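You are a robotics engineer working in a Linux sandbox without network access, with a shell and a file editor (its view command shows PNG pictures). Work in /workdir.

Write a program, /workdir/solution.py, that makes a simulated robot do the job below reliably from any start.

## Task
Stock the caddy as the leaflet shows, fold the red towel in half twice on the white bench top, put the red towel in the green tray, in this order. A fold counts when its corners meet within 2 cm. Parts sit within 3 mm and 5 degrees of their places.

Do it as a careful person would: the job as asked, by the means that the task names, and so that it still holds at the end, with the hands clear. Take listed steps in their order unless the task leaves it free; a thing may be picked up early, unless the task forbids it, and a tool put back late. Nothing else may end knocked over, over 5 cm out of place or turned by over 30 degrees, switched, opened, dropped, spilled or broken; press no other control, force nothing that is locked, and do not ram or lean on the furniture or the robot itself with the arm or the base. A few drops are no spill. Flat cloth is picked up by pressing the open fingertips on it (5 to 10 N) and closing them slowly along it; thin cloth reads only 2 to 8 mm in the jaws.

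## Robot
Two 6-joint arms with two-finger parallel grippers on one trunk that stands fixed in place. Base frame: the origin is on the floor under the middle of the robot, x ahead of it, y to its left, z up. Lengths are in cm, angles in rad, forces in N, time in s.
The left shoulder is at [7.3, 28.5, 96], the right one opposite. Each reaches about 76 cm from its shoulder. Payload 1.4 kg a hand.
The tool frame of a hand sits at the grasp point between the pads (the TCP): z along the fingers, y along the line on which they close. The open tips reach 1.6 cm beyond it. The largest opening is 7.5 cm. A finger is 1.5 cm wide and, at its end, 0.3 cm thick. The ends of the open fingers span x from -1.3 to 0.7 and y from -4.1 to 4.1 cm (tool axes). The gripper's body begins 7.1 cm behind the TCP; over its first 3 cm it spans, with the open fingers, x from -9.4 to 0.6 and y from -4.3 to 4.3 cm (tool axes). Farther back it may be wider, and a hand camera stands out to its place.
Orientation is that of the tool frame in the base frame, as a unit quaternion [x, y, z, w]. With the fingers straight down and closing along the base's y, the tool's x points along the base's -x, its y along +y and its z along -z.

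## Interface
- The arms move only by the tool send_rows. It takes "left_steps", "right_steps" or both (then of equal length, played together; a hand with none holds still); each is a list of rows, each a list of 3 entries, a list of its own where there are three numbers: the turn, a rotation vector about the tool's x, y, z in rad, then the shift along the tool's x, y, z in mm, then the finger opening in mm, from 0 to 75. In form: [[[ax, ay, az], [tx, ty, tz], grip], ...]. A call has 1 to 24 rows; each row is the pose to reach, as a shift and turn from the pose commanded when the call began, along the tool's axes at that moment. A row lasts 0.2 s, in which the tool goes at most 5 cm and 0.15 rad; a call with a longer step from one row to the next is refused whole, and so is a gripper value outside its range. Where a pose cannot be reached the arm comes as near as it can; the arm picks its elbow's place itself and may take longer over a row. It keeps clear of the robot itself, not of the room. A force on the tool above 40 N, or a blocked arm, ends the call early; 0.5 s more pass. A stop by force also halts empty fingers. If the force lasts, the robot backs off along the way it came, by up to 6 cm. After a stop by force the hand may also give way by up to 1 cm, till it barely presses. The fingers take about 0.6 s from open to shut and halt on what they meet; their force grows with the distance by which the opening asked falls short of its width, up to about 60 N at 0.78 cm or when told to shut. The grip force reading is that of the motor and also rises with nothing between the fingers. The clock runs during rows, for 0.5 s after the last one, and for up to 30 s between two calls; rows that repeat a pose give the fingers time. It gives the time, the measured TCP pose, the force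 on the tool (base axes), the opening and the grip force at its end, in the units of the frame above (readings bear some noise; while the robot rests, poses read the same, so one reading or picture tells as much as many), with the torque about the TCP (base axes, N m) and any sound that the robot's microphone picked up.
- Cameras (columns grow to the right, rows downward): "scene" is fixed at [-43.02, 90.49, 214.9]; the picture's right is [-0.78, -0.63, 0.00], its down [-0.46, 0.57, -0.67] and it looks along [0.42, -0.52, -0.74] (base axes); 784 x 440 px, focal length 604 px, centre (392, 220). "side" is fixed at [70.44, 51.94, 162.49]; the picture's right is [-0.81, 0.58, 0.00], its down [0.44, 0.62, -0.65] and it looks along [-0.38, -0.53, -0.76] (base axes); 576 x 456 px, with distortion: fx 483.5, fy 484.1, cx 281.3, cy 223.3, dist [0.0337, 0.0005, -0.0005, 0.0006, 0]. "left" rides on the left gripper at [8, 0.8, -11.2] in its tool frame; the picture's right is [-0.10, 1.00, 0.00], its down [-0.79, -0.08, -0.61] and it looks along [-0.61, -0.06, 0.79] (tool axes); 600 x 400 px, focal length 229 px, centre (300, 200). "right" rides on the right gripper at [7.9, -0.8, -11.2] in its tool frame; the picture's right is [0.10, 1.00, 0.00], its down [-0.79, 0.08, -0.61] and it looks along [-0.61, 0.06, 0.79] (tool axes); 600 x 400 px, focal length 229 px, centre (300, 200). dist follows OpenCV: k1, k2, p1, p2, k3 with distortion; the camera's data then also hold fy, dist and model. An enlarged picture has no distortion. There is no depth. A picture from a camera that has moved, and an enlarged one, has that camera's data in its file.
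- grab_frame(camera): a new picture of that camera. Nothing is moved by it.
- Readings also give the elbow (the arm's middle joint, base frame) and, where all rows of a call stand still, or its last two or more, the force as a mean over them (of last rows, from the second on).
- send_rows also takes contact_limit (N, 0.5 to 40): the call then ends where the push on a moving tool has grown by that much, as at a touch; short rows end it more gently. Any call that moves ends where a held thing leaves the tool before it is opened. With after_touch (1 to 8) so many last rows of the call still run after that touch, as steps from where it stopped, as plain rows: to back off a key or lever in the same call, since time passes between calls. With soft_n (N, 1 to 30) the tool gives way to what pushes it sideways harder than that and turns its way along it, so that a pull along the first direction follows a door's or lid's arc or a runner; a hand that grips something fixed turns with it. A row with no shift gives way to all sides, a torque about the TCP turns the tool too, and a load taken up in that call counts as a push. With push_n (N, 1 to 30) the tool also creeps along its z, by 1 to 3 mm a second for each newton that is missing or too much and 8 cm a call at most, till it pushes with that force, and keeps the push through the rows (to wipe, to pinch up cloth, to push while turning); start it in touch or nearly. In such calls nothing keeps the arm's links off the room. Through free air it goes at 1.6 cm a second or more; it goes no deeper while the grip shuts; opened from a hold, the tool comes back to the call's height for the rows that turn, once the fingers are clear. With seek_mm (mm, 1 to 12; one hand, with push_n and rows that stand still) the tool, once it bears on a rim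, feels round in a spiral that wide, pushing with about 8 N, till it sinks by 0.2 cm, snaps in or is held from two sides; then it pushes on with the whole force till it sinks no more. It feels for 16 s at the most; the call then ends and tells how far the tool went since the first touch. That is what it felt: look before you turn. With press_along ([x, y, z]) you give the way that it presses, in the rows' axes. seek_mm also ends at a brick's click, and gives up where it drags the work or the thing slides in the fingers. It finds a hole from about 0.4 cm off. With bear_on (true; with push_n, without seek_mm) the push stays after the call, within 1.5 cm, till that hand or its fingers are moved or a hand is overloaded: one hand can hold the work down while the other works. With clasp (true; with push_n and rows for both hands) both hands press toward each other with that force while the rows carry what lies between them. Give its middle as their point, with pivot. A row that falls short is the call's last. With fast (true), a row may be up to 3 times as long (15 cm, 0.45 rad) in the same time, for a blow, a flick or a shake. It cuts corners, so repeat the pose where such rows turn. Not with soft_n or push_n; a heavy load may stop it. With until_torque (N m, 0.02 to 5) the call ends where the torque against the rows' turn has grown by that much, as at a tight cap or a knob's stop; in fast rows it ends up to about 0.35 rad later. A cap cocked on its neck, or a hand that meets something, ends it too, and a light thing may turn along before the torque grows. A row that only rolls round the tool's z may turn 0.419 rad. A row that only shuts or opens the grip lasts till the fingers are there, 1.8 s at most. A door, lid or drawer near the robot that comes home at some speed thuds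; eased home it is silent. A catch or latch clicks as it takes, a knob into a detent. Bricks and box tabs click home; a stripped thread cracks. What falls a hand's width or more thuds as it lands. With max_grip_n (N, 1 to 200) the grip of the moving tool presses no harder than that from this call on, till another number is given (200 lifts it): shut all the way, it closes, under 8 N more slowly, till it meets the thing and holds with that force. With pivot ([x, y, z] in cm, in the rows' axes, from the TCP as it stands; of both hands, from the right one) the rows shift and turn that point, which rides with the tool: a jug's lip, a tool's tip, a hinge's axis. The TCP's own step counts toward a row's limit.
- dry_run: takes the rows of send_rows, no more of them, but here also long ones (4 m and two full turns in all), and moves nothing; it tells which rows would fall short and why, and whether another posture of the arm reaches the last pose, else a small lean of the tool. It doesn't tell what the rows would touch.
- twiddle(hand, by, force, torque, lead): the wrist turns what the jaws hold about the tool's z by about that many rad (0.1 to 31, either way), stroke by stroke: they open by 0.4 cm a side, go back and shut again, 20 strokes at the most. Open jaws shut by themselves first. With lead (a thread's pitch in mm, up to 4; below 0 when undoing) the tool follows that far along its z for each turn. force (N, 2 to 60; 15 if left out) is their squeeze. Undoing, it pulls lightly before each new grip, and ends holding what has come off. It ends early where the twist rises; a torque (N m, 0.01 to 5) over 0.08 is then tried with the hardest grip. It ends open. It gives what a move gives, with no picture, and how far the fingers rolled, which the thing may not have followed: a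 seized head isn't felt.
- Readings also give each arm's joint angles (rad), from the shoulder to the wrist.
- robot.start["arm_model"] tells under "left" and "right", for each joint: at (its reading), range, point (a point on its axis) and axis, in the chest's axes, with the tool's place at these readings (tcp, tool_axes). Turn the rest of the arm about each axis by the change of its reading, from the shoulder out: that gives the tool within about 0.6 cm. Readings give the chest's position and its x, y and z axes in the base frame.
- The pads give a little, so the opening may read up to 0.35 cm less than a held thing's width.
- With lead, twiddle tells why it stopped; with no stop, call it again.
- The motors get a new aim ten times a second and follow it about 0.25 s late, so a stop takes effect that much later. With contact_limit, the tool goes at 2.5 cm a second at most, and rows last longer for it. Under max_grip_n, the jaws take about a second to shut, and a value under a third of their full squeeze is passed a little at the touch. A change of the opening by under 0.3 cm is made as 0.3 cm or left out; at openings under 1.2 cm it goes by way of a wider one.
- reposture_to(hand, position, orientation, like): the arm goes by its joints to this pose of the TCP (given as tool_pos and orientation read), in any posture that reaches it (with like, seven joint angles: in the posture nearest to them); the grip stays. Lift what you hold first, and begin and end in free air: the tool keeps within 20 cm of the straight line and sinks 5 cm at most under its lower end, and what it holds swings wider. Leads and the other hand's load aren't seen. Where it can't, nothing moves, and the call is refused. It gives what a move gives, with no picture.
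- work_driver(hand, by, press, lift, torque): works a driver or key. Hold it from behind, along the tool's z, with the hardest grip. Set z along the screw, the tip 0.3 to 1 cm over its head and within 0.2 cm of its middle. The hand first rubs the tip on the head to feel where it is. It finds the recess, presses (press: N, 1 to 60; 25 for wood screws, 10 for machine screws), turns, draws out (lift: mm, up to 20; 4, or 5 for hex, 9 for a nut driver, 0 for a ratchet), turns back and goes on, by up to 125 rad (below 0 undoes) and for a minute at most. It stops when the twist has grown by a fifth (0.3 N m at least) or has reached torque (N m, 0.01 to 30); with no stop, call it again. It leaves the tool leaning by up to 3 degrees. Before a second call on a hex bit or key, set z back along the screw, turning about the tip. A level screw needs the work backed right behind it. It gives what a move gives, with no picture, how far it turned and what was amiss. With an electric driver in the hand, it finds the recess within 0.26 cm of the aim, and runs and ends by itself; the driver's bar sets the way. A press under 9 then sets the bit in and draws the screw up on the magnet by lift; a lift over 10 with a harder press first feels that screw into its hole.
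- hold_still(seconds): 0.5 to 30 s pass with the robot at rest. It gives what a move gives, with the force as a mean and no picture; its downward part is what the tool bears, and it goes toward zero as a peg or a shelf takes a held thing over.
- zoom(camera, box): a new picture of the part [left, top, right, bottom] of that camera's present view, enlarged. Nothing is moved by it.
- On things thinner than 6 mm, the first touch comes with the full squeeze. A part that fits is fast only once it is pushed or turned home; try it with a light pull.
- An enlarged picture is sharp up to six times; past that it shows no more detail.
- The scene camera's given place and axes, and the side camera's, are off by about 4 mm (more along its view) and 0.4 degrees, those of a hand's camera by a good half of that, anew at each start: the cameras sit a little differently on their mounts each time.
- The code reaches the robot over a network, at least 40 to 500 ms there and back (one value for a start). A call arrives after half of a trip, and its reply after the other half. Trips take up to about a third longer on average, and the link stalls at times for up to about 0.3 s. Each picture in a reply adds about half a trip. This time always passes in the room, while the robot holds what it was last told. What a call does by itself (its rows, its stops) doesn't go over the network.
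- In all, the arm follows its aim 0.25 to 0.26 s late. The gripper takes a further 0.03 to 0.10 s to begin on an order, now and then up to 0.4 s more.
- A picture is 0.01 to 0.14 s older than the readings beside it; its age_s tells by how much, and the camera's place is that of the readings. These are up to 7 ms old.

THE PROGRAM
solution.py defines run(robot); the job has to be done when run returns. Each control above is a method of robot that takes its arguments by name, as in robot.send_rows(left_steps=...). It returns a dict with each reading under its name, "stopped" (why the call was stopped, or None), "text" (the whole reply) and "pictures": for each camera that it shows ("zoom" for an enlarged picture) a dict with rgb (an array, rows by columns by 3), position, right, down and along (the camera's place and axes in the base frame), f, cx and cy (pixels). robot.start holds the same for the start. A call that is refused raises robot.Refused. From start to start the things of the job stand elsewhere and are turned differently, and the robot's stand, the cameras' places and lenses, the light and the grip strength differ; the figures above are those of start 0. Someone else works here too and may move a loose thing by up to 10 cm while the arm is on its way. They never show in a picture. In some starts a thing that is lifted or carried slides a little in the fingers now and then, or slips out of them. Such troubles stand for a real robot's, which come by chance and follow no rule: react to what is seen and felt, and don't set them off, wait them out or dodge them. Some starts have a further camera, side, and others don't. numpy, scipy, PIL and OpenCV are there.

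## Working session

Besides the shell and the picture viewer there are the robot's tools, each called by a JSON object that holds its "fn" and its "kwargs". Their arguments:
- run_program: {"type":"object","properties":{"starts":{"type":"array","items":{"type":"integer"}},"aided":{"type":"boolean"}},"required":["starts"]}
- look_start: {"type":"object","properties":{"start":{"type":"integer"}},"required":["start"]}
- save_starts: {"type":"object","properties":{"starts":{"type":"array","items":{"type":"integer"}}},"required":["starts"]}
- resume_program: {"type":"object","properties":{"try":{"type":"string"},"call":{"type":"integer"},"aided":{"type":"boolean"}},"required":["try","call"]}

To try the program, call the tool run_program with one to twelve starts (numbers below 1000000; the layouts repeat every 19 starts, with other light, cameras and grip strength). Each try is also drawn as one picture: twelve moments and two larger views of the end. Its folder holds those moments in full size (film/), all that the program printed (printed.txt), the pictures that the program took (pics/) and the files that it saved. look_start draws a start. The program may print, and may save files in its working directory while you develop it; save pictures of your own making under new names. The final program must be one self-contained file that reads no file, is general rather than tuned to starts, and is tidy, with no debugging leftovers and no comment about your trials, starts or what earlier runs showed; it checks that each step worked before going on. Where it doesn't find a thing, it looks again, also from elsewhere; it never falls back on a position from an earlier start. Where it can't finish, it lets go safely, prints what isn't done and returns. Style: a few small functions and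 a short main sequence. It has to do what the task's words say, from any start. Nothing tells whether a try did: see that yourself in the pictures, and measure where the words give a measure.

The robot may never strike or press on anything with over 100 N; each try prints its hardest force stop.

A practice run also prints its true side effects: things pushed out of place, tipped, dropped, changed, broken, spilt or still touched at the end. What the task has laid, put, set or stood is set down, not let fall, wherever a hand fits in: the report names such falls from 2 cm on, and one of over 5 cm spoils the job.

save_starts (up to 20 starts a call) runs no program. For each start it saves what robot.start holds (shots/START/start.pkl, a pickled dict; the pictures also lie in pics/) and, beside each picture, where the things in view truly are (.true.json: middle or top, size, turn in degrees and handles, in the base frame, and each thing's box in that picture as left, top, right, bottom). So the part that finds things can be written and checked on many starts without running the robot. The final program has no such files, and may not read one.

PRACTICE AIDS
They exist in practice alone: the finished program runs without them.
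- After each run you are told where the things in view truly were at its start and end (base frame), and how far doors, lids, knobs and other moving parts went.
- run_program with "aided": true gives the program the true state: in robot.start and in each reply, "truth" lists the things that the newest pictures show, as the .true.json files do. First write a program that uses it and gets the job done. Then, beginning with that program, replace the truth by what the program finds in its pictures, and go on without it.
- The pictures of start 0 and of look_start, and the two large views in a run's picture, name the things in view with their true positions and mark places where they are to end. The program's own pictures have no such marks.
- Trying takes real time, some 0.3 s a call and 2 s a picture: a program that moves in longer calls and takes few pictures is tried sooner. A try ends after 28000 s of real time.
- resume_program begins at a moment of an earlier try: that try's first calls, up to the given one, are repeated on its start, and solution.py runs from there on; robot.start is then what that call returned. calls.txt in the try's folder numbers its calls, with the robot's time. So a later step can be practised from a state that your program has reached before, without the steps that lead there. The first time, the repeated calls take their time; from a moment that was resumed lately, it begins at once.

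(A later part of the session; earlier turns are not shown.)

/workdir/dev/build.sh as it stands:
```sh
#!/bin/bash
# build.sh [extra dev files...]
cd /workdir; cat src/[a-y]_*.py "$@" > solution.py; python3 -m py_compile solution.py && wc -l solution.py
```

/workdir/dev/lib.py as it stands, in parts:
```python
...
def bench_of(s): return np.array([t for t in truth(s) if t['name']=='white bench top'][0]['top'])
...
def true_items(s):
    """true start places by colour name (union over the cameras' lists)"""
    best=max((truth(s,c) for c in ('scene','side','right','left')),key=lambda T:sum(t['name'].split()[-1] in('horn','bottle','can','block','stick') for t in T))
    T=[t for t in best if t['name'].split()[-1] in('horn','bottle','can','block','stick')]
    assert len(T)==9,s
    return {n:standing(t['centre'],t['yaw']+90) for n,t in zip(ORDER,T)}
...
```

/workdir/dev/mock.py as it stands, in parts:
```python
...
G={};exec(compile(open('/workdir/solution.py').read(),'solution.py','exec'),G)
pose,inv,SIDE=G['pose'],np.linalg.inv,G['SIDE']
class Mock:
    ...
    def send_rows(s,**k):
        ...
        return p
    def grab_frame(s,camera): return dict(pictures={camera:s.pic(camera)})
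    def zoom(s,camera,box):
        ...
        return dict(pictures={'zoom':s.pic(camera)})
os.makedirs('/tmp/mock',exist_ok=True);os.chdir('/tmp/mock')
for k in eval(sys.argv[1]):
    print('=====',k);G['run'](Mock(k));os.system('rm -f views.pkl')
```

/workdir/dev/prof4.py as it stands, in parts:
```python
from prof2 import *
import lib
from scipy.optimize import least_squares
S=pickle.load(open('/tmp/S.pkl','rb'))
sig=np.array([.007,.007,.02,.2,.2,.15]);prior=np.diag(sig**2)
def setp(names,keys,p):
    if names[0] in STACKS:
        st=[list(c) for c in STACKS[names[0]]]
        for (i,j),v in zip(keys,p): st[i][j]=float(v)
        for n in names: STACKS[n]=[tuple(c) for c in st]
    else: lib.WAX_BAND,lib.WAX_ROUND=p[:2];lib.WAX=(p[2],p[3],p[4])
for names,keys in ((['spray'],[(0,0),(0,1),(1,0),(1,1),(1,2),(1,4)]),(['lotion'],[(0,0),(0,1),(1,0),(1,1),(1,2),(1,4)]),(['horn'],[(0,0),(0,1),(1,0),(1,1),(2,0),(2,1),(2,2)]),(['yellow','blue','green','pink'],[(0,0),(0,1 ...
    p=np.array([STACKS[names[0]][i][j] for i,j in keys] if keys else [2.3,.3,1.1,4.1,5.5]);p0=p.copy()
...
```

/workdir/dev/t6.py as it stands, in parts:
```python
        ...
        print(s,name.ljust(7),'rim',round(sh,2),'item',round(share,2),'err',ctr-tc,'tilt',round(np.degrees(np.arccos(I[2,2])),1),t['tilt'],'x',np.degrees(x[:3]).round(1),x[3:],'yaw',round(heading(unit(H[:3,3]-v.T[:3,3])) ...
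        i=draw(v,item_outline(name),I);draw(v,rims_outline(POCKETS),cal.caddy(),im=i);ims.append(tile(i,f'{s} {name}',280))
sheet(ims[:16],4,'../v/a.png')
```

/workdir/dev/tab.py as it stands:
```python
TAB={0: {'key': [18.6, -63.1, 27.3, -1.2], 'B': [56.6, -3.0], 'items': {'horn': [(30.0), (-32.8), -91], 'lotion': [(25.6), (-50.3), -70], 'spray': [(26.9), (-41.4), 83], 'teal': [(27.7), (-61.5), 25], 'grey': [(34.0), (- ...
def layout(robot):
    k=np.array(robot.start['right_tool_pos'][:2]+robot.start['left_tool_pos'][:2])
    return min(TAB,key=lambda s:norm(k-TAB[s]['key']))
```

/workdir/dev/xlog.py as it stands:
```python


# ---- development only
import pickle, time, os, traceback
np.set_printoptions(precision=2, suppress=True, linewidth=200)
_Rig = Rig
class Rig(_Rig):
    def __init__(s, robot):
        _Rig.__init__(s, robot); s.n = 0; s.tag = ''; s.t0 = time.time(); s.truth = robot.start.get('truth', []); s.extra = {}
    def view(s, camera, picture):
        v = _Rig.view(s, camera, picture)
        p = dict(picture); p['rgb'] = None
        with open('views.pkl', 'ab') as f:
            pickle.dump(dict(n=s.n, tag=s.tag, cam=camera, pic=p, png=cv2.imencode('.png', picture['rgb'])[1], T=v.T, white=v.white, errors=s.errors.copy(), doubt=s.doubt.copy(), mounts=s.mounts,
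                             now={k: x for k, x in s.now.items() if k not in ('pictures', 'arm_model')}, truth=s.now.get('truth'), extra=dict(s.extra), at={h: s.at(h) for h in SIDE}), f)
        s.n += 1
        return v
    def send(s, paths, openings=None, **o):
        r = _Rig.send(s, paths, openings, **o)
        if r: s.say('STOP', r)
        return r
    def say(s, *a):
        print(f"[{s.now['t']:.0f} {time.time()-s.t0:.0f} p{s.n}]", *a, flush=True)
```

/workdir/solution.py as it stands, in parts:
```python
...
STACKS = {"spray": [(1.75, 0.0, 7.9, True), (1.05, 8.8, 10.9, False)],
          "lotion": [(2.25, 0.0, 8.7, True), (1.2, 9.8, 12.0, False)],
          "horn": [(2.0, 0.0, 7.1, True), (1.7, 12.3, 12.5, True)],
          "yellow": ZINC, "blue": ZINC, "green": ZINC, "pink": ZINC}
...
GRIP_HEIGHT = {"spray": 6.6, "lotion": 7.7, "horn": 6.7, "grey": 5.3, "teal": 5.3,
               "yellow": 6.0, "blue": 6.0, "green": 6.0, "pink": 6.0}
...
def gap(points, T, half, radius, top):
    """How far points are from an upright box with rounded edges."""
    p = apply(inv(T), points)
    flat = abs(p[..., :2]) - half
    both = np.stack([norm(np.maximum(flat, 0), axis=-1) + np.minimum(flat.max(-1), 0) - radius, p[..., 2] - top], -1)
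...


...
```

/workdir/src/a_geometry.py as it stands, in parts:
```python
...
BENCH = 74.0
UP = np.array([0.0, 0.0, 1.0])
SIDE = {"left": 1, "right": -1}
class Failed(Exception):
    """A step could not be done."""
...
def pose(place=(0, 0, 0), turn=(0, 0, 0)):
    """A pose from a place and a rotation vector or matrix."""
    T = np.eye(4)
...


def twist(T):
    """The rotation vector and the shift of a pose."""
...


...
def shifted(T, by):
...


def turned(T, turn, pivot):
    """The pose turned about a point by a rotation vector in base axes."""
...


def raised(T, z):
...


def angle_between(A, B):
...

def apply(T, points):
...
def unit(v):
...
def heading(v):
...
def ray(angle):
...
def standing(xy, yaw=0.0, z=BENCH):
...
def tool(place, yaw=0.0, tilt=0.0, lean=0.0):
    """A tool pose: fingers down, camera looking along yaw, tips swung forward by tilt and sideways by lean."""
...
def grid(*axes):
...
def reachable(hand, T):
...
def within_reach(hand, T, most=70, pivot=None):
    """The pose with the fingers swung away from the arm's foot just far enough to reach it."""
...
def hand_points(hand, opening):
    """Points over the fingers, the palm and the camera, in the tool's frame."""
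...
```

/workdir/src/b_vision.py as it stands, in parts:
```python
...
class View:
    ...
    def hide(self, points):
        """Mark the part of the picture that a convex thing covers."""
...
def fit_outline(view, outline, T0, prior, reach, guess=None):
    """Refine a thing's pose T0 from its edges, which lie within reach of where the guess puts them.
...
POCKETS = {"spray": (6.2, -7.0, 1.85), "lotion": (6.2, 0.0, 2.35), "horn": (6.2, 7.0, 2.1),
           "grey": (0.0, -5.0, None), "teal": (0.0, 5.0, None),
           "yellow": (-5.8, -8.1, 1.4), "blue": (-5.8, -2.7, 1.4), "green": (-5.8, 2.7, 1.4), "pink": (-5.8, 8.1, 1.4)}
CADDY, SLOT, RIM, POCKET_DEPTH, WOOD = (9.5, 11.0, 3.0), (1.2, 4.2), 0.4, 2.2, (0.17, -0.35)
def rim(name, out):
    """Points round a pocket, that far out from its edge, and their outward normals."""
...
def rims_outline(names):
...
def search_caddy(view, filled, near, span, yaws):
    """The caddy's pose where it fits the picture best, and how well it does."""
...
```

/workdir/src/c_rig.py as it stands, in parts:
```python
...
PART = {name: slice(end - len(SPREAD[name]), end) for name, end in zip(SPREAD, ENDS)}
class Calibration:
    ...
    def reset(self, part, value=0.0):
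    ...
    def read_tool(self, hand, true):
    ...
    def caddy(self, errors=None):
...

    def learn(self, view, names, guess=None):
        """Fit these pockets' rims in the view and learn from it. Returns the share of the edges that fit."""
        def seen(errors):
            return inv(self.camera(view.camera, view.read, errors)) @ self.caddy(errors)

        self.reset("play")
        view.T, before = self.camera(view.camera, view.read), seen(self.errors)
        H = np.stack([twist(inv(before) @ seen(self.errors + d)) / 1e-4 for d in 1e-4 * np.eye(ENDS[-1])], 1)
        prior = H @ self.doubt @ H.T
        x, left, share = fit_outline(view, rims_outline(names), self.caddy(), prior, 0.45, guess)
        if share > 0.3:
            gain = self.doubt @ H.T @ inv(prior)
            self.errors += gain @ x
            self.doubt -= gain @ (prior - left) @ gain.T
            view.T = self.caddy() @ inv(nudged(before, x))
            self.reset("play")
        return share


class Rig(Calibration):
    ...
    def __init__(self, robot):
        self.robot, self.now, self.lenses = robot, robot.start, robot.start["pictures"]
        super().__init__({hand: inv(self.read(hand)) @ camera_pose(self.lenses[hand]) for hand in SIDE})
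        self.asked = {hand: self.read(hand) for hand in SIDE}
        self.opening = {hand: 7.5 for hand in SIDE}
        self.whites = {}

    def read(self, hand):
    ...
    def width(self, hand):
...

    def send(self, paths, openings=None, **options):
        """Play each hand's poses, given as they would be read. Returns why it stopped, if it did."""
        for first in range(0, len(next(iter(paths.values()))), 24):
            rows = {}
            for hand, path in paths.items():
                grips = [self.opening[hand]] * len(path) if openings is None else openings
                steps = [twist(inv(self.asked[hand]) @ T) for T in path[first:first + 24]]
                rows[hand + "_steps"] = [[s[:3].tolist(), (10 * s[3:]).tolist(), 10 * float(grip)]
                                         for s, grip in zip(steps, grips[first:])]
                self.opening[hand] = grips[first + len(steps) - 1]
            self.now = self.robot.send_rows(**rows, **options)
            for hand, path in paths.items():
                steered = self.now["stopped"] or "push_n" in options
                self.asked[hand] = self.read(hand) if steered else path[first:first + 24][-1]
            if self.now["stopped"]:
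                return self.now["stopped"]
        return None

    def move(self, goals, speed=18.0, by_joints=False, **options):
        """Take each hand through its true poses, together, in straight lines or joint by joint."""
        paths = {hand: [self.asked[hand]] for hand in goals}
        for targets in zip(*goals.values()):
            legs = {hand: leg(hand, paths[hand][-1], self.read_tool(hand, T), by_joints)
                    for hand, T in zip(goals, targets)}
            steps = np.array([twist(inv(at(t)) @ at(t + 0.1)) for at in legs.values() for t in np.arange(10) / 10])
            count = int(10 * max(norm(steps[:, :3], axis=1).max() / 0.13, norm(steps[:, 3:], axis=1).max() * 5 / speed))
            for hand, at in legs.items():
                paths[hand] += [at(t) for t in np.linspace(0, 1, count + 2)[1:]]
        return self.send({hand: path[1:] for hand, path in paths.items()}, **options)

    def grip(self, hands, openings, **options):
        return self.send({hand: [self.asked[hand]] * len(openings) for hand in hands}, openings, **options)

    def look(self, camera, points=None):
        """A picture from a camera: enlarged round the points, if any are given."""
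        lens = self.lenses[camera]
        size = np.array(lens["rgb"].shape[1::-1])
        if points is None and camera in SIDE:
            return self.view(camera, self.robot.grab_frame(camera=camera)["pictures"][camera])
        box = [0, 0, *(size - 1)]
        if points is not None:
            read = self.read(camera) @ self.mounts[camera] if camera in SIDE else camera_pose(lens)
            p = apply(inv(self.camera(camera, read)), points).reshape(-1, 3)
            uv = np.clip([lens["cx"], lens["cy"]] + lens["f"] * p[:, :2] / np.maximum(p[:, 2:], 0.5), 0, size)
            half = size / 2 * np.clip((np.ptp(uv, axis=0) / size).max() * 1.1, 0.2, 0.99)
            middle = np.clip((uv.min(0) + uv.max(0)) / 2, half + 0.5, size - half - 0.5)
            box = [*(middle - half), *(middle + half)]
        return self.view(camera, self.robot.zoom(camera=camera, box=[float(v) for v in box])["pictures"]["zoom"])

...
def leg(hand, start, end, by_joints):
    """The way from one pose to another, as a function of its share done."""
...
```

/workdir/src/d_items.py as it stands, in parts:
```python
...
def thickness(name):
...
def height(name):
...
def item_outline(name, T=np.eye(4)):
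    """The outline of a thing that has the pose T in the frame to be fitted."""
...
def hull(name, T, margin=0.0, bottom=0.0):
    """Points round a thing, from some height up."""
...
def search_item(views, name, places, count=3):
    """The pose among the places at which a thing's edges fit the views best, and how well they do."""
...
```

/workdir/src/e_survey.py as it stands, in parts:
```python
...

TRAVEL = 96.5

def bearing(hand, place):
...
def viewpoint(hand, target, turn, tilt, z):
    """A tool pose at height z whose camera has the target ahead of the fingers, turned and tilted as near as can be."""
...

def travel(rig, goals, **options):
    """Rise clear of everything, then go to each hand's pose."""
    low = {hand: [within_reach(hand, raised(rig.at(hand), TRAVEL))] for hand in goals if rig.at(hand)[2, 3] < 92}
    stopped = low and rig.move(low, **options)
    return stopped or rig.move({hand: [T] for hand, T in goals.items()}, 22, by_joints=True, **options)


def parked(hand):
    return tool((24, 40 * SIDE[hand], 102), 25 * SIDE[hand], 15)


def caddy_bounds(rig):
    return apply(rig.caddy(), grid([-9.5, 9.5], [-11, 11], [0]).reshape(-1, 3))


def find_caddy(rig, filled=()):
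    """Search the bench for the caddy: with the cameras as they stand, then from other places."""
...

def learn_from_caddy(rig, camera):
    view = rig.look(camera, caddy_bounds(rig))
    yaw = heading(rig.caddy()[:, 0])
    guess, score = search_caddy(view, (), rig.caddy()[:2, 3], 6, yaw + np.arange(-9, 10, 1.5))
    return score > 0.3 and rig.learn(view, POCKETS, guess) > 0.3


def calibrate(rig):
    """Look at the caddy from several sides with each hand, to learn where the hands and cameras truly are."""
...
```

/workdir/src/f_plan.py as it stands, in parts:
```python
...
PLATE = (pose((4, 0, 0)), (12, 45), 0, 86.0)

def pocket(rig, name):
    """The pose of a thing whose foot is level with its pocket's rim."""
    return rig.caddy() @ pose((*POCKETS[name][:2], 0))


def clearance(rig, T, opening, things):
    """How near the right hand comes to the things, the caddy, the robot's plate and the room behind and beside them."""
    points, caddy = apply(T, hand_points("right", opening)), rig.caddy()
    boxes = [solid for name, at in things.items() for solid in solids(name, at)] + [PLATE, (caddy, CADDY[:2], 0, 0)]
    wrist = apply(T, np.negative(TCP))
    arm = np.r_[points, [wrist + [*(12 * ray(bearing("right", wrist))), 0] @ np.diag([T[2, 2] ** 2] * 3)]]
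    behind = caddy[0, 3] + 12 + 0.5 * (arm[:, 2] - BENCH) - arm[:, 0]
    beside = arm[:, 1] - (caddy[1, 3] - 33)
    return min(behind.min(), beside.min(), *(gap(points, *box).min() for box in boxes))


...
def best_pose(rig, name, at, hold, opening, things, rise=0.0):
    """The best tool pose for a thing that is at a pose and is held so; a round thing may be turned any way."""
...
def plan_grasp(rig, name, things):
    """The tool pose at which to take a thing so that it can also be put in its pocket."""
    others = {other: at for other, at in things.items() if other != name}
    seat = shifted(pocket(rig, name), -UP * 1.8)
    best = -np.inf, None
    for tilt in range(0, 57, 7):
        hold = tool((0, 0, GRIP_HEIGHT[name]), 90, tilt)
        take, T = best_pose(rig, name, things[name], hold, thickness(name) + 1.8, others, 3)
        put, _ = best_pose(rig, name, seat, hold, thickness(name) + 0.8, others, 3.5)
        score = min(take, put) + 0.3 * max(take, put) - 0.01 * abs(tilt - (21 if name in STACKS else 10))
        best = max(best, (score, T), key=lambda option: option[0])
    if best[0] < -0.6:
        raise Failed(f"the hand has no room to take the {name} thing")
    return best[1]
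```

```bash
cd /workdir && python3 - <<'E'
s=open('src/c_rig.py').read()
s=s.replace('''        self.asked = {hand: self.read(hand) for hand in SIDE}
''','')
a=s.index('    def send(self');b=s.index('    def look(self')
s=s[:a]+'''    def send(self, paths, openings=None, **options):
        """Play each hand's poses, the first being where it is. Returns why it stopped, if it did.

        Rows count from the last command, so whatever the arm hangs behind that is made up for on the way.
        """
        for first in range(0, len(next(iter(paths.values()))) - 1, 24):
            rows = {}
            for hand, path in paths.items():
                grips = [self.opening[hand]] * len(path) if openings is None else openings
                steps = [twist(inv(path[first]) @ T) for T in path[first + 1:first + 25]]
                rows[hand + "_steps"] = [[s[:3].tolist(), (10 * s[3:]).tolist(), 10 * float(grip)]
                                         for s, grip in zip(steps, grips[first:])]
                self.opening[hand] = grips[first + len(steps) - 1]
            self.now = self.robot.send_rows(**rows, **options)
            if self.now["stopped"]:
                return self.now["stopped"]
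        return None

    def move(self, goals, speed=18.0, by_joints=False):
        """Take each hand through its true poses, together, in straight lines or joint by joint."""
        paths = {hand: [self.read(hand)] for hand in goals}
        for targets in zip(*goals.values()):
            legs = {hand: leg(hand, paths[hand][-1], self.read_tool(hand, T), by_joints)
                    for hand, T in zip(goals, targets)}
            steps = np.array([twist(inv(at(t)) @ at(t + 0.1)) for at in legs.values() for t in np.arange(10) / 10])
            count = int(10 * max(norm(steps[:, :3], axis=1).max() / 0.13, norm(steps[:, 3:], axis=1).max() * 5 / speed))
            for hand, at in legs.items():
                paths[hand] += [at(t) for t in np.linspace(0, 1, count + 2)[1:]]
        return self.send(paths)

    def grip(self, hands, openings, **options):
        return self.send({hand: [np.eye(4)] * (len(openings) + 1) for hand in hands}, openings, **options)

'''+s[b:]
s=s.replace('''        self.reset("play")
        view.T, before =''','''        self.reset("play")
        self.doubt[PART["caddy"], PART["caddy"]] += np.diag(np.square([nudge, nudge, 3 * nudge]))
        view.T, before =''').replace("def learn(self, view, names, guess=None):","def learn(self, view, guess=None, nudge=0.0):").replace("rims_outline(names)","rims_outline(POCKETS)").replace('''"""Fit these pockets' rims in the view and learn from it. Returns the share of the edges that fit."""''','''"""Fit the pockets' rims, which may have been nudged, and learn from it. Returns the share of edges that fit."""''')
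open('src/c_rig.py','w').write(s)

s=open('src/e_survey.py').read()
s=s.replace("TRAVEL = 96.5","TRAVEL = 98.0")
a=s.index('def travel(');b=s.index('def parked(')
s=s[:a]+'''def rise(rig, hands):
    """Go straight up, clear of everything."""
    low = {hand: rig.at(hand) for hand in hands if rig.at(hand)[2, 3] < TRAVEL - 2.5}
    return low and rig.move({hand: [within_reach(hand, raised(T, min(T[2, 3] + up, TRAVEL))) for up in (3, 7, 30)]
                             for hand, T in low.items()}, 15)


def travel(rig, goals):
    return rise(rig, goals) or rig.move({hand: [T] for hand, T in goals.items()}, 22, by_joints=True)


'''+s[b:]
s=s.replace("rig.learn(view, POCKETS, guess)","rig.learn(view, guess)")
s=s.replace('''def learn_from_caddy(rig, camera):
    view = rig.look(camera, caddy_bounds(rig))''','''def hide_stock(rig, view, filled):
    for name in filled:
        view.hide(hull(name, seat(rig, name), 0.2, POCKET_DEPTH))


def learn_from_caddy(rig, camera, filled=()):
    view = rig.look(camera, caddy_bounds(rig))''').replace('''search_caddy(view, (), rig.caddy()[:2, 3], 6, yaw + np.arange(-9, 10, 1.5))
''','''search_caddy(view, filled, rig.caddy()[:2, 3], 6, yaw + np.arange(-9, 10, 1.5))
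    hide_stock(rig, view, filled)
''')
s=s.replace('''def caddy_bounds(rig):''','''def seat(rig, name, z=-POCKET_DEPTH):
    """The pose of a thing in its pocket, or with its foot at some other height over the rim."""
    return rig.caddy() @ pose((*POCKETS[name][:2], z))


def caddy_bounds(rig):''')
s+='''

def survey(rig, names):
    """Where these things stand on the bench: seen from before the caddy, and from elsewhere if need be."""
    places = grid(np.arange(16, 74, 0.5), np.arange(-72, 12, 0.5), [BENCH]).reshape(-1, 3)
    places = places[gap(places, rig.caddy(), CADDY[:2], 0, 0) > 0.5, :2]
    views, found = [], {}
    for spots in ([(-20, 19), (-21, 1), (-20, -16)], [(-7, -20), (-14, -6), (-6, 22)], [(-26, -12), (-26, 14), (-12, 32)]):
        for spot in spots:
            target = np.r_[np.maximum(rig.caddy()[:2, 3] + spot, [24, -60]), BENCH]
            travel(rig, {"right": viewpoint("right", target, -0.6 * bearing("right", target), 8, 100)})
            views.append(rig.look("right"))
        found.update({name: search_item(views, name, places) for name in names if found.get(name, (0, 0))[1] < 0.8})
        if min(score for _, score in found.values()) >= 0.8:
            break
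    return {name: T for name, (T, score) in found.items() if score > 0.55}
'''
open('src/e_survey.py','w').write(s)

s=open('src/f_plan.py').read()
a=s.index('def pocket(');b=s.index('def clearance(')
s=s[:a]+s[b:]
s=s.replace('''    seat = shifted(pocket(rig, name), -UP * 1.8)
''','').replace("best_pose(rig, name, seat, hold, thickness(name) + 0.8, others, 3.5)","best_pose(rig, name, seat(rig, name), hold, thickness(name) + 0.8, others, 5)")
open('src/f_plan.py','w').write(s)
E
cat > src/g_stock.py <<'E'


# ---------------------------------------------------------------- stocking the caddy

def stands_near(view, name, T, span):
    """The pose of a thing if it stands within a span of this one, else None."""
    axis = np.arange(-span, span + 0.1, 0.4)
    found, score = search_item([view], name, T[:2, 3] + grid(axis, axis).reshape(-1, 2))
    return found if score > 0.5 else None


def holds(rig, name):
    return abs(rig.width("right") - thickness(name)) < 0.5


def take(rig, name, things):
    """Grip a thing where it stands. Returns its pose in the tool's frame, or None if it was not there."""
    grasp = plan_grasp(rig, name, things)
    above = within_reach("right", shifted(grasp, UP * (height(name) - GRIP_HEIGHT[name] + 3.5)))
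    rig.opening["right"] = thickness(name) + 1.8
    if travel(rig, {"right": within_reach("right", raised(above, TRAVEL))}) or rig.move({"right": [above]}):
        return None
    found = stands_near(rig.look("right", hull(name, things[name], 2.5)), name, things[name], 1.6)
    if found is None:
        return None
    turn = 0 if name in STACKS else (heading(found[:, 0]) - heading(things[name][:, 0]) + 90) % 180 - 90
    grasp = shifted(turned(grasp, UP * np.radians(turn), things[name][:3, 3]), (found - things[name])[:3, 3])
    things[name] = found
    for up in (height(name) - GRIP_HEIGHT[name] + 2.2, 1.0, 0.0):
        if rig.move({"right": [within_reach("right", shifted(grasp, UP * up))]}, 8):
            return None
    rig.grip(["right"], [0], max_grip_n=40)
    if not holds(rig, name):
        rig.grip(["right"], [thickness(name) + 1.8])
        return None
    held = inv(rig.at("right")) @ found
    across = apply(held, UP * GRIP_HEIGHT[name])[1]
    return shifted(held, (0, -across, 0))


def see_held(rig, view, name, held):
    """The held thing's pose in the tool's frame, which may have slid or swung in the fingers; None if not seen."""
    T, prior = rig.at("right"), np.diag(np.square([0.015, 0.1, 0.015, 0.5, 0.2, 0.5]))
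    best = 0.0, None
    for swing, slide in grid([0, -0.12, 0.12, -0.26, 0.26, -0.42, 0.42], [0, 0.9, 1.8]).reshape(-1, 2):
        guess = pose(turn=(0, swing, 0)) @ held @ pose(-UP * slide)
        x, _, share = fit_outline(view, item_outline(name, guess), T, prior, 0.45)
        best = max(best, (share, pose(x[3:], x[:3]) @ guess), key=lambda option: option[0])
        if share > 0.62:
            break
    return best[1] if best[0] > 0.35 else None


def sight(rig, name, held, filled):
    """Look past the held thing at the caddy. Returns the thing's pose in the tool's frame, or None if the caddy is gone."""
    near = apply(seat(rig, name, 0), grid([-6, 6], [-6, 6], [0]).reshape(-1, 3))
    view = rig.look("right", np.r_[hull(name, rig.at("right") @ held, 0.5), near])
    free = view.free.copy()
    view.hide(hull(name, rig.at("right") @ held, 0.3))
    hide_stock(rig, view, filled)
    if rig.learn(view, nudge=0.1) < 0.5:
        return None
    view.free = free
    seen = see_held(rig, view, name, held)
    return held if seen is None else seen


def over_pocket(rig, name, held, aim, z):
    """The tool pose, turned about as the aim is, that has the held thing's foot at a height over its pocket's rim."""
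    at = seat(rig, name, z)
    step = 1 if name in STACKS else 180
    options = [at @ pose(turn=UP * np.radians(turn)) @ inv(held) for turn in range(0, 360, step)]
    T = max(options, key=lambda T: np.trace(T[:3, :3].T @ aim[:3, :3]))
    return within_reach("right", T, pivot=at[:3, 3])


def foot(rig, name, held):
    return apply(inv(seat(rig, name, 0)) @ rig.at("right") @ held, (0, 0, 0))


def lower_in(rig, name, held, aim, aside):
    """Lower the held thing by steps, each making up for the miss of the one before. Tells whether it went in."""
    def go(z):
        return rig.move({"right": [shifted(over_pocket(rig, name, held, aim, z), aside)]}, 5)

    for _ in range(3):
        if go(1.5) or go(0.9) or go(0.4):
            return False
        if norm(foot(rig, name, held)[:2] - aside[:2]) < 0.1:
            break
    if go(-1.1) or foot(rig, name, held)[2] > -0.45:
        return False
    rig.send({"right": [rig.read("right"), shifted(rig.read("right"), -UP * (foot(rig, name, held)[2] + POCKET_DEPTH + 0.1))]})
    return foot(rig, name, held)[2] < 0.9 - POCKET_DEPTH


def put_in(rig, name, held, things, filled):
    """Carry the held thing to its pocket and set it in. Tells whether it went in."""
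    others = {other: T for other, T in things.items() if other != name}
    for aside in [(0, 0), (0, 0), (0.15, 0), (-0.15, 0), (0, 0.15), (0, -0.15), (0.3, 0), (-0.3, 0)]:
        _, aim = best_pose(rig, name, seat(rig, name), inv(held), thickness(name) + 0.8, others, 5)
        if aim is None:
            return False
        if norm(foot(rig, name, held)[:2]) > 2:
            travel(rig, {"right": within_reach("right", raised(aim, TRAVEL))})
            seen = sight(rig, name, held, filled) if holds(rig, name) else held
            if seen is None:
                refind_caddy(rig, things, filled)
                continue
            held = seen
        if not holds(rig, name):
            return False
        rig.move({"right": [over_pocket(rig, name, held, aim, 2.6)]}, 10)
        rig.move({"right": [over_pocket(rig, name, held, aim, 2.0)]}, 5)
        seen = sight(rig, name, held, filled)
        if seen is None:
            refind_caddy(rig, things, filled)
            continue
        held = seen
        if holds(rig, name) and lower_in(rig, name, held, aim, np.r_[ray(heading(-aim[:, 0])) @ [aside, (-aside[1], aside[0])], 0]):
            rig.grip(["right"], [thickness(name) + 1.0] * 2)
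            return True
        rig.move({"right": [within_reach("right", shifted(rig.at("right"), UP * 3))]}, 8)
    return False


def refind_caddy(rig, things, filled):
    travel(rig, {"right": parked("right")})
    find_caddy(rig, filled)
    for turn in (30, -20):
        travel(rig, {"right": viewpoint("right", rig.caddy()[:3, 3], turn, 20, 101)})
        learn_from_caddy(rig, "right", filled)
    things.update({name: seat(rig, name) for name in filled})


def is_seated(rig, name):
    """Rise from a pocket and see whether its thing stands in it."""
    rise(rig, ["right"])
    T = seat(rig, name)
    view = rig.look("right", hull(name, T, 2.0))
    view.hide(apply(T, grid([-2.5, 2.5], [-4.5, 4.5], [0]).reshape(-1, 3)))
    x, _, share = fit_outline(view, item_outline(name), T, np.diag(np.square([0.05, 0.05, 0.02, 0.3, 0.3, 0.5])), 0.5)
    return share > 0.3 and norm(x[3:]) < 1.0 and norm(x[:2]) < 0.12


def stock_caddy(rig):
    things, filled = survey(rig, list(POCKETS)), []
    for name in POCKETS:
        for _ in range(4):
            held = take(rig, name, things) if name in things else None
            if held is not None and put_in(rig, name, held, things, filled) and is_seated(rig, name):
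                break
            if holds(rig, name):
                raise Failed(f"the {name} thing does not go into its pocket")
            rig.opening["right"] = 7.5
            things = {**survey(rig, [other for other in POCKETS if other not in filled]),
                      **{other: things[other] for other in filled}}
        else:
            raise Failed(f"the {name} thing is not in its pocket")
        things[name] = seat(rig, name)
        filled.append(name)
E
cd dev && python3 - <<'E'
from lib import *
def mint(hand,p,yaw):
    for t in range(-20,90,2):
        if reachable(hand,tool(p,yaw,t)): return t
for Bx,By in ((51.6,7),(56.6,-3),(56.6,12),(66.6,-3),(71.6,12)):
    yc=By-.5;x0=max(Bx-33.5,23)
    print(Bx,By,[[mint(h,(x,yc+SIDE[h]*18.5,z),-yaw*SIDE[h]) for h in SIDE for yaw in (45,20)] for x,z in ((x0+1.3,75.5),(x0-2,105),(x0+15,105),(x0+29,105),(x0+29,75.5))])
E
```

```text
51.6 7 [[-20, -20, -20, -20], [16, 14, 8, 10], [12, 10, 14, 14], [28, 24, 32, 30], [-8, -6, 2, 2]]
56.6 -3 [[-20, -20, -20, -20], [10, 10, 14, 12], [14, 12, 12, 12], [30, 28, 28, 24], [0, 0, -6, -4]]
56.6 12 [[-20, -20, -20, -20], [None, 16, 8, 10], [14, 10, 16, 16], [30, 24, 34, 34], [-12, -6, 8, 8]]
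66.6 -3 [[-20, -20, -20, -20], [10, 10, 10, 8], [24, 22, 22, 20], [50, 46, 50, 44], [26, 24, 22, 20]]
71.6 12 [[-20, -20, -18, -18], [12, 10, 14, 14], [32, 26, 36, 36], [66, 54, 64, 60], [40, 32, 44, 42]]
```

```bash
cd /workdir && cat > src/i_cloth.py <<'E'


# ---------------------------------------------------------------- handling cloth

def fingertips(hand, xy, lift, yaw, tilt=6):
    """The tool pose with the fingertips over a place, level with each other and as upright as the reach allows."""
    tip = np.array([*xy[:2], BENCH + lift])
    toward = (bearing(hand, tip) - yaw + 180) % 360 - 180
    for share in np.arange(0, 1.01, 0.1):
        for more in range(tilt, 72 if share > 0.95 or abs(toward) < 35 else 42, 2):
            T = tool((0, 0, 0), yaw + share * toward, more)
            T = shifted(T, tip + UP * 0.6 * np.sin(np.radians(more)) - apply(T, (0, 0, 1.6)))
            if reachable(hand, T):
                return T
    raise Failed(f"{tip.round()} is out of the {hand} hand's reach")


def tips(rig, hand):
    return apply(rig.at(hand), (0, 0, 1.6))


def clear_yaw(hand, xy, yaw):
    """The yaw nearest to this one at which the hand can pinch at a place and keep off the robot's plate."""
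    for turn in sorted(range(-90, 91, 5), key=abs):
        T = fingertips(hand, xy, 0, yaw + turn)
        if gap(apply(T, hand_points(hand, 4)), *PLATE).min() > 3:
            return yaw + turn
    raise Failed("the towel lies too near the robot")


def hover(rig, spots, opening, lift=6):
    """Bring each hand's open fingers over its spot, given as a place and a yaw."""
    for hand in spots:
        rig.opening[hand] = opening
    if any(norm(tips(rig, hand)[:2] - xy) > 6 for hand, (xy, _) in spots.items()):
        travel(rig, {hand: fingertips(hand, xy, 19, yaw) for hand, (xy, yaw) in spots.items()})
    rig.move({hand: [fingertips(hand, xy, lift, yaw)] for hand, (xy, yaw) in spots.items()}, 15)


def pinch(rig, spots, opening, depth=1.8):
    """Press the fingertips on the cloth, close them along it and lift a little. Tells whether each hand holds some."""
    for lift in (1.8, -depth):
        rig.move({hand: [fingertips(hand, xy, lift, yaw)] for hand, (xy, yaw) in spots.items()}, 7)
    rig.grip(spots, [*np.arange(opening - 0.5, 0.9, -0.5), 0], max_grip_n=200)
    rig.move({hand: [shifted(rig.at(hand), UP * (depth + 2.5))] for hand in spots}, 7)
    return all(rig.width(hand) > 0.13 for hand in spots)


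def let_go(rig, hands, opening=3.0):
    rig.grip(hands, list(np.linspace(0, opening, 4)[1:]))
    rig.move({hand: [within_reach(hand, shifted(rig.at(hand), UP * 4))] for hand in hands}, 6)
    rise(rig, hands)
E
cat > dev/e4.py <<'E'

KIND={'horn':'signal horn','lotion':'sun lotion bottle','spray':'sting spray can','teal':'lesson wax block','grey':'lesson wax block'}
def true_rel(rig,name):
    "true centre of the nearest such item, relative to its seat's centre, in the true caddy frame"
    tr=rig.now.get('truth') or [];c=[t for t in tr if t['name']=='lesson caddy' and 'centre' in t]
    if c: rig.tc=standing(c[0]['centre'],c[0]['yaw']+90,77)
    c=[t for t in tr if t['name']==KIND.get(name,'face zinc stick')]
    if not c or not hasattr(rig,'tc'): return None
    f=lambda t:apply(inv(rig.tc),t['centre'])-[*POCKETS[name][:2],height(name)/2]
    t=min(c,key=lambda t:norm(f(t)[:2]));return f(t),t['tilt']
def wrap(fn,before=None,after=None):
    f=globals()[fn]
    def g(*a,**k):
        if before: before(*a,**k)
        r=f(*a,**k)
        if after: after(r,*a,**k)
        return r
    globals()[fn]=g
def _tag(t):
    def b(rig,name=None,*a,**k): rig.tag=t;rig.extra['name']=name if isinstance(name,str) else None
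    return b
wrap('survey',_tag('survey'),lambda r,rig,names:rig.say('survey',{k:v[:2,3].round(1).tolist() for k,v in r.items()}))
def _tk(rig,name,things): rig.tag='take';rig.extra=dict(name=name,things=dict(things))
wrap('take',_tk,lambda r,rig,name,things:rig.say('take',name,r is not None,rig.width('right'),rig.now['right_gripper_force'],'moved',(things[name]-rig.extra['things'][name])[:2,3],'tilt',round(np.degrees(np.arcsin(-rig.at('right')[2,0])))))
def _sb(rig,name,held,filled): rig.tag='sight';rig.extra.update(name=name,item=held,filled=list(filled))
def _sa(r,rig,name,held,filled):
    if r is None: return rig.say('  sight NO CADDY')
    I=inv(seat(rig,name,0))@rig.at('right')@r;t=true_rel(rig,name)
    rig.say('  sight','NOITEM' if r is held else '','foot',foot(rig,name,r),'dheld',(r-held)[:3,3],round(angle_between(r,held),1),'err',t and apply(I,UP*height(name)/2)-UP*height(name)/2-t[0],'tilt',round(np.degrees(np.arccos(min(I[2,2],1))),1),t and t[1])
wrap('sight',_sb,_sa)
def _lb(rig,name,held,aim,aside): rig.trace=lambda:foot(rig,name,held);rig.traced=[]
def _la(r,rig,name,held,aim,aside): rig.trace=None;rig.say('  lower',r,' '.join(str(v) for v in rig.traced[-5:]),len(rig.traced),'true',true_rel(rig,name))
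wrap('lower_in',_lb,_la)
wrap('is_seated',_tag('seated'),lambda r,rig,name:rig.say('  seated',r,true_rel(rig,name)))
wrap('refind_caddy',lambda rig,*a:rig.say('REFIND'))

def corners(rig):
    t=[t for t in rig.now['truth'] if t['name']=='red towel']
    if t: rig.tw=t[0]
    return apply(rig.off,rig.tw['own_corners'])
def report(rig,tag,cams=('scene',)):
    C=corners(rig);rig.tag=tag;rig.extra=dict(off=rig.off)
    for c in cams:
        if c in rig.lenses: rig.look(c,None if c in SIDE else grid([C[:,0].min()-8,C[:,0].max()+8],[C[:,1].min()-8,C[:,1].max()+8],[74,max(80,C[:,2].max())]).reshape(-1,3))
    C=corners(rig);rig.say(tag,'w',rig.width('left'),rig.width('right'),C.round(1).tolist(),rig.tw['lies_open'],rig.tw['top_z'],'tips',*[tips(rig,h).round(1) for h in SIDE if rig.width(h)<2.5])
    return C
def overview(rig,tag):
    C=corners(rig);m=np.array([(C[:,0].min()+C[:,0].max())/2-4,C[:,1].mean(),74])
    for h in SIDE: rig.opening[h]=7.5
    travel(rig,{'left':viewpoint('left',m,-.5*bearing('left',m),14,103),'right':parked('right')});return report(rig,tag,('left','scene','side'))
def dry(rig,h,T):
    s=twist(inv(rig.read(h))@rig.read_tool(h,T))
    try: r=rig.robot.dry_run(**{h+'_steps':[[s[:3].tolist(),(10*s[3:]).tolist(),40]]});rig.say('dry',h,list(r),r['text'][-300:])
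    except Exception as e: rig.say('dry err',e)
def x_towel(rig,s,var):
    B=apply(rig.off,[*TAB[s]['B'],74]);yc=B[1]-.5;xf=max(B[0]-33.5,24);x0=max(B[0]-33,27)
    Y={'left':-45,'right':45}
    def both(x,z,w,y=None): return {h:fingertips(h,(x,(yc if y is None else y)+SIDE[h]*w/2),z,Y[h]) for h in SIDE}
    def run_(L,speed=11): return rig.move({h:[l[h] for l in L] for h in SIDE},speed)
    C=overview(rig,'start');m=np.array(apply(rig.off,rig.tw['centre']))
    for h,k in (('left',0),('right',3)):
        C=corners(rig);d=unit((m-C[k])[:2]);xy=C[k][:2]+var['in0']*d;sp={h:(xy,clear_yaw(h,xy,np.clip(heading(d),-50,50)))}
        hover(rig,sp,4.0);report(rig,'over '+h,(h,))
        if s in(18,7,16): dry(rig,h,fingertips(h,xy,0,sp[h][1]))
        ok=pinch(rig,sp,4.0);rig.say('pinch',h,ok,sp[h],tips(rig,h));report(rig,'pinched '+h,(h,))
        if h=='left': rig.move({h:[fingertips(h,(x0+2,max(xy[1]+4,C[3][1]+27)),5,-45)]},10)
    run_([both(x0+5,16,31),both(x0+8,31,33)])
    w=33
    for k in range(7):
        a=norm(tips(rig,'left')-tips(rig,'right'));run_([both(x0+8,31,a+1.4)],5);b=norm(tips(rig,'left')-tips(rig,'right'));C=corners(rig)
        rig.say('  stretch',round(a,2),round(b,2),round(norm(C[0]-C[3]),1),rig.width('left'),rig.width('right'),rig.now['left_ft_force'],rig.now['right_ft_force'])
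        if b-a<.7 or b>39: break
    w=b-.3;run_([both(x0+8,31,b-1)],5);report(rig,'hang1',('scene','side'))
    run_([both(xf+30,31,w)]);run_([both(xf+27,26,w),both(xf+15,13.5,w),both(xf+5,3.5,w),both(xf+1.3,1.2,w)]);report(rig,'laid1')
    run_([both(xf+1.3,.5,w)],5);let_go(rig,SIDE);C=overview(rig,'flat1')
    near=C[np.argsort(C[:,0])[:2]];near=near[np.argsort(-near[:,1])];G={}
    for k,h in enumerate(SIDE):
        u=unit((near[1-k]-near[k])[:2]);v=np.array([-u[1],u[0]])*SIDE[h]
        if var['p1']=='diag': iu,iv,op,yaw=1.3,1.3,4.5,heading(u+v)
        if var['p1']=='hem': iu,iv,op,yaw=1.3,1.3,4.0,heading(u);Y={'left':-90,'right':90}
        xy=near[k][:2]+iu*u+iv*v;G[h]=(xy,clear_yaw(h,xy,yaw))
    hover(rig,G,op);report(rig,'over2',SIDE);ok=pinch(rig,G,op);report(rig,'lift2',('left','right'));w=40-2*iu-.2
    run_([both(x0+6,12,w),both(x0+4,31.5,w),both(x0-3,30.5,w)]);report(rig,'hang2',('scene','side'))
    run_([both(x0+1,26.5,w),both(x0+16,12,w)]);C=report(rig,'half',('scene','side','left','right'))
    def over(d,z):
        C=corners(rig);low=C[[1,2]];low=low[np.argsort(-low[:,1])];u=unit((low[0]-low[1])[:2]);v=np.array([u[1],-u[0]])
        return {h:fingertips(h,low.mean(0)[:2]+SIDE[h]*w/2*u+v*d,z,Y[h]) for h in SIDE}
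    run_([over(11,10.5),over(7,7)],8);report(rig,'near',('left','right'))
    run_([over(3.5,4),over(iv,2)],6);report(rig,'above',('left','right'));run_([over(iv,.7)],5);report(rig,'fold1 held',('scene','left','right'))
    let_go(rig,SIDE);C=overview(rig,'fold1');rig.say('F1',norm(C[0]-C[1]).round(1),norm(C[2]-C[3]).round(1))
    L=C[np.argsort(-C[:,1])[:2]].mean(0)[:2];R=C[np.argsort(C[:,1])[:2]].mean(0)[:2];u=unit(L-R);v=np.array([u[1],-u[0]])
    al,ins,op,yaw={'F1':(7,1.6,5.5,heading(v)),'F2':(4,1.6,5.5,heading(v)),'F3':(7,1.3,7,heading(-u)),'F4':(1.6,1.6,5,heading(v-u))}[var['f2']]
    p=L+al*v-ins*u;yaw=clear_yaw('left',p,yaw);sp={'left':(p,yaw)};hover(rig,sp,op);report(rig,'over3',('left',));pinch(rig,sp,op);report(rig,'lift3',('left','scene'))
    q=R+al*v+ins*u;mid=(p+q)/2;r=norm(p-q)/2
    def arc(a):
        xy=mid+u*r*np.cos(a);T=fingertips('left',(30,20),0,yaw);tip=np.r_[xy,75.2+.8*r*np.sin(a)]
        return within_reach('left',shifted(T,tip-apply(T,(0,0,1.6))),70,tip)
    rig.move({'left':[arc(a) for a in np.radians([25,55,90,125,150])]},9);report(rig,'fold2 near',('left','scene'))
    rig.move({'left':[arc(a) for a in np.radians([168,180])]},6);report(rig,'fold2 held',('left','scene'))
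    let_go(rig,['left'],4.5);C=overview(rig,'fold2');rig.say('F2',max(norm(a-b) for a in C for b in C).round(1))
    K=C[[2,3]].mean(0)[:2]
    al,ins,op,yaw={'T3':(5,2.6,7,heading(-u)),'T4':(9,2.6,7,heading(-u)),'T5':(2.2,2.2,7,heading(v-u)),'T6':(2.5,2.4,6.5,heading(-u))}[var['t']]
    p=K+al*u+ins*v;yaw=clear_yaw('left',p,yaw);sp={'left':(p,yaw)};hover(rig,sp,op);report(rig,'over4',('left',));pinch(rig,sp,op);report(rig,'pinch4',('left',))
    tr=B[:2]+[-17,36];turn=90-heading(v)
    rig.move({'left':[fingertips('left',p+v*1.5,6,yaw),fingertips('left',p+v*5+u*(9-al)*.5,16,yaw),fingertips('left',p+v*6+u*(10-al),26,yaw)]},10);report(rig,'lift4',('left','scene','side'))
    e=tr+[10-al,-7.5+ins*.6];c=tr+[0,4];H={'T5':22,'T6':22,'T3':18,'T4':16}[var['t']]
    rig.move({'left':[fingertips('left',(p+c)/2,27,yaw+turn/2),fingertips('left',c,27,yaw+turn)]},12)
    o=e+unit(c-e)*min(H*.55,norm(c-e)+3)
    rig.move({'left':[fingertips('left',xy,z,yaw+turn) for xy,z in ((o,H+1),(o,H*.7),((o+e)/2,H*.35),(e,2.2))]},8);report(rig,'tray held',('scene','left'))
    let_go(rig,['left'],4.5);C=overview(rig,'end');rig.say('END',max(norm(a-b) for a in C for b in C).round(1),'tray',tr)
VAR=lambda s:dict(in0=[1.4,1.8][s%2],p1=['diag','diag','hem'][s%3],f2=['F1','F2','F3','F4'][s%4],t=['T3','T4','T5','T6'][(s//3)%4])
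def run(robot):
    rig=Rig(robot);s=layout(robot)
    try:
        rig.tag='find';find_caddy(rig);rig.tag='cal';calibrate(rig)
        rig.off=rig.caddy()@inv(standing(np.add(TAB[s]['B'],[-8.5,-37.5]),0,77));rig.say('layout',s,VAR(s),rig.off[:2,3])
        try: stock_caddy(rig);rig.say('STOCKED')
        except Failed as e: rig.say('FAILED',e);rig.grip(['right'],[7.5])
        travel(rig,{'right':parked('right')});x_towel(rig,s,VAR(s))
    except Exception: rig.say(traceback.format_exc())
E
python3 - <<'E'
s=open('/workdir/dev/xlog.py').read()
s=s.replace("        if r: s.say('STOP', r)\n","        if r: s.say('STOP', r[:110])\n        if getattr(s,'trace',None): s.traced.append(s.trace())\n")
s=s.replace('''        print(f"[{s.now['t']:.0f} {time.time()-s.t0:.0f} p{s.n}]", *a, flush=True)''','''        with open('log.txt','a') as f: print(f"[{s.now['t']:.0f} {time.time()-s.t0:.0f} p{s.n}]", *a, file=f)''')
open('/workdir/dev/xlog.py','w').write(s)
s=open('/workdir/dev/mock.py').read()
s=s.replace("print('=====',k);G['run'](Mock(k));os.system('rm -f views.pkl')","""print('=====',k);G['run'](Mock(k));os.system('rm -f views.pkl; grep -v "^.[0-9 p]*. [a-z0-9 ]* w " log.txt|grep -v stretch|cut -c1-200; rm -f log.txt')""")
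s=s.replace("os.makedirs(","""import lib
def fake(k):
    it=lib.true_items(k)
    G['survey']=lambda rig,names:{n:it[n] for n in names}
    G['stands_near']=lambda view,name,T,span:T
    G['sight']=lambda rig,name,held,filled:held
    G['is_seated']=lambda rig,name:G['rise'](rig,['right']) or True
    G['holds']=lambda rig,name:rig.opening['right']==0
    G['calibrate']=lambda rig:None
    G['find_caddy']=lambda rig:rig.reset('caddy',[*(lib.bench_of(k)[:2]+[-8.5,-37.5]),0])
os.makedirs(""").replace("print('=====',k);","print('=====',k);fake(k);")
s=s.replace("    def grab_frame","    def dry_run(s,**k): return dict(text='')\n    def grab_frame")
open('/workdir/dev/mock.py','w').write(s)
E
dev/build.sh dev/xlog.py dev/tab.py dev/e4.py && cd dev && time python3 mock.py "[18,2]" | cut -c1-220
```

```text
1213 solution.py
[0 0 p0] layout 18 {'in0': 1.4, 'p1': 'diag', 'f2': 'F3', 't': 'T5'} [0. 0.]
[6 1 p1] take spray True 0.0 0.1 moved [0. 0.] tilt 7
[16 1 p1]   lower True [0.  0.  1.5] [-0.  -0.   0.9] [0.  0.  0.4] [ 0.   0.  -1.1] [ 0.   0.  -2.3] 5 true (array([-29.4 ,  10.  ,  -3.05]), 0)
[25 2 p2] take lotion True 0.0 0.1 moved [0. 0.] tilt 21
[35 2 p2]   lower True [ 0.  -0.   1.5] [ 0.  -0.   0.9] [ 0.  -0.   0.4] [ 0.  -0.  -1.1] [ 0.  -0.  -2.3] 5 true (array([-21. ,   1.5,  -3. ]), 0)
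[44 3 p3] take horn True 0.0 0.1 moved [0. 0.] tilt 21
[54 3 p3]   lower True [-0.   0.   1.5] [0.  0.  0.9] [0.  0.  0.4] [ 0.  -0.  -1.1] [ 0.  -0.  -2.3] 5 true (array([-13.8 ,   9.6 ,  -3.05]), 0)
[63 3 p4] take grey True 0.0 0.1 moved [0. 0.] tilt 14
[76 3 p4]   lower True [0.  0.  1.5] [-0.   0.   0.9] [-0.  -0.   0.4] [ 0.   0.  -1.1] [-0.   0.  -2.3] 5 true (array([ -4.1 , -13.8 ,  -3.05]), 0)
[86 3 p5] take teal True 0.0 0.1 moved [0. 0.] tilt 0
[97 3 p5]   lower True [ 0.  -0.   1.5] [ 0.  -0.   0.9] [ 0.  -0.   0.4] [-0.  -0.  -1.1] [ 0.  -0.  -2.3] 5 true (array([ -4.1 , -23.8 ,  -3.05]), 0)
[108 4 p6] take yellow True 0.0 0.1 moved [0. 0.] tilt 7
[119 4 p6]   lower True [ 0.  -0.   1.5] [-0.  -0.   0.9] [-0.  -0.   0.4] [ 0.  -0.  -1.1] [ 0.  -0.  -2.3] 5 true (array([-9.3 , -2.9 , -3.05]), 0)
[127 5 p7] take blue True 0.0 0.1 moved [0. 0.] tilt 21
[139 5 p7]   lower True [ 0.  -0.   1.5] [-0.  -0.   0.9] [-0.  -0.   0.4] [ 0.  -0.  -1.1] [ 0.  -0.  -2.3] 5 true (array([-9.3 , -8.3 , -3.05]), 0)
[151 6 p8] take green True 0.0 0.1 moved [0. 0.] tilt 35
[163 6 p8]   lower True [-0.  -0.   1.5] [-0.  -0.   0.9] [ 0.  -0.   0.4] [-0.  -0.  -1.1] [ 0.  -0.  -2.3] 5 true (array([-12.1 ,   7.4 ,  -3.05]), 0)
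[172 7 p9] take pink True 0.0 0.1 moved [0. 0.] tilt 21
[181 7 p9]   lower True [0.  0.  1.5] [ 0.  -0.   0.9] [0.  0.  0.4] [ 0.   0.  -1.1] [ 0.   0.  -2.3] 5 true (array([-12.1 ,   2.  ,  -3.05]), 0)
[184 7 p9] STOCKED
[188 8 p12] Traceback (most recent call last):
  File "solution.py", line 1212, in run
    travel(rig,{'right':parked('right')});x_towel(rig,s,VAR(s))
                                          ~~~~~~~^^^^^^^^^^^^^^
  File "solution.py", line 1155, in x_towel
    C=corners(rig);d=unit((m-C[k])[:2]);xy=C[k][:2]+var['in0']*d;sp={h:(xy,clear_yaw(h,xy,np.clip(heading(d),-50,50)))}
                                                                           ~~~~~~~~~^^^^^^^^^^^^^^^^^^^^^^^^^^^^^^^^^
  File "solution.py", line 1040, in clear_yaw
    raise Failed("the towel lies too near the robot")
Failed: the towel lies too near the robot

[0 0 p0] layout 2 {'in0': 1.4, 'p1': 'hem', 'f2': 'F3', 't': 'T3'} [0. 0.]
[8 1 p1] take spray True 0.0 0.1 moved [0. 0.] tilt 42
[18 1 p1]   lower True [-0.   0.   1.5] [-0.   0.   0.9] [-0.   0.   0.4] [-0.   0.  -1.1] [-0.   0.  -2.3] 5 true None
[28 1 p2] take lotion True 0.0 0.1 moved [0. 0.] tilt 42
[39 1 p2]   lower True [-0.   0.   1.5] [-0.  -0.   0.9] [ 0.  -0.   0.4] [-0.  -0.  -1.1] [-0.  -0.  -2.3] 5 true None
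[49 2 p3] take horn True 0.0 0.1 moved [0. 0.] tilt 56
[59 2 p3]   lower True [-0.   0.   1.5] [-0.   0.   0.9] [-0.   0.   0.4] [-0.   0.  -1.1] [-0.   0.  -2.3] 5 true None
[69 2 p4] take grey True 0.0 0.1 moved [0. 0.] tilt 7
[80 2 p4]   lower True [-0.  -0.   1.5] [0.  0.  0.9] [0.  0.  0.4] [ 0.  -0.  -1.1] [ 0.   0.  -2.3] 5 true None
[89 3 p5] take teal True 0.0 0.1 moved [0. 0.] tilt 14
[103 3 p5]   lower True [ 0.  -0.   1.5] [-0.   0.   0.9] [-0.   0.   0.4] [ 0.   0.  -1.1] [ 0.   0.  -2.3] 5 true None
[113 3 p6] take yellow True 0.0 0.1 moved [0. 0.] tilt 21
[123 4 p6]   lower True [-0.   0.   1.5] [0.  0.  0.9] [-0.   0.   0.4] [ 0.   0.  -1.1] [ 0.   0.  -2.3] 5 true None
[132 4 p7] take blue True 0.0 0.1 moved [0. 0.] tilt 21
[142 5 p7]   lower True [-0.  -0.   1.5] [-0.   0.   0.9] [-0.  -0.   0.4] [-0.  -0.  -1.1] [-0.  -0.  -2.3] 5 true None
[152 5 p8] take green True 0.0 0.1 moved [0. 0.] tilt 21
[162 5 p8]   lower True [ 0.  -0.   1.5] [0.  0.  0.9] [0.  0.  0.4] [-0.   0.  -1.1] [ 0.   0.  -2.3] 5 true None
[172 6 p9] take pink True 0.0 0.1 moved [0. 0.] tilt 28
[183 6 p9]   lower True [0.  0.  1.5] [ 0.  -0.   0.9] [0.  0.  0.4] [ 0.  -0.  -1.1] [ 0.  -0.  -2.3] 5 true None
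[186 6 p9] STOCKED
[199 6 p13] pinch left False (array([47.73, 22.86]), np.float64(-48.215483991748194)) [47.73 22.86 76.56]
[212 6 p15] pinch right False (array([42.21,  4.55]), np.float64(37.45057823173673)) [42.21  4.55 76.56]
[253 7 p32] Traceback (most recent call last):
  File "solution.py", line 1212, in run
    travel(rig,{'right':parked('right')});x_towel(rig,s,VAR(s))
                                          ~~~~~~~^^^^^^^^^^^^^^
  File "solution.py", line 1181, in x_towel
    run_([over(11,10.5),over(7,7)],8);report(rig,'near',('left','right'))
          ~~~~^^^^^^^^^
  File "solution.py", line 1180, in over
    return {h:fingertips(h,low.mean(0)[:2]+SIDE[h]*w/2*u+v*d,z,Y[h]) for h in SIDE}
              ~~~~~~~~~~^^^^^^^^^^^^^^^^^^^^^^^^^^^^^^^^^^^^^^^^^^^^
  File "solution.py", line 1027, in fingertips
    raise Failed(f"{tip.round()} is out of the {hand} hand's reach")
Failed: [84.  4. 84.] is out of the right hand's reach

===== 18
===== 2
real	0m14.735s
user	0m14.778s
sys	0m0.144s
```

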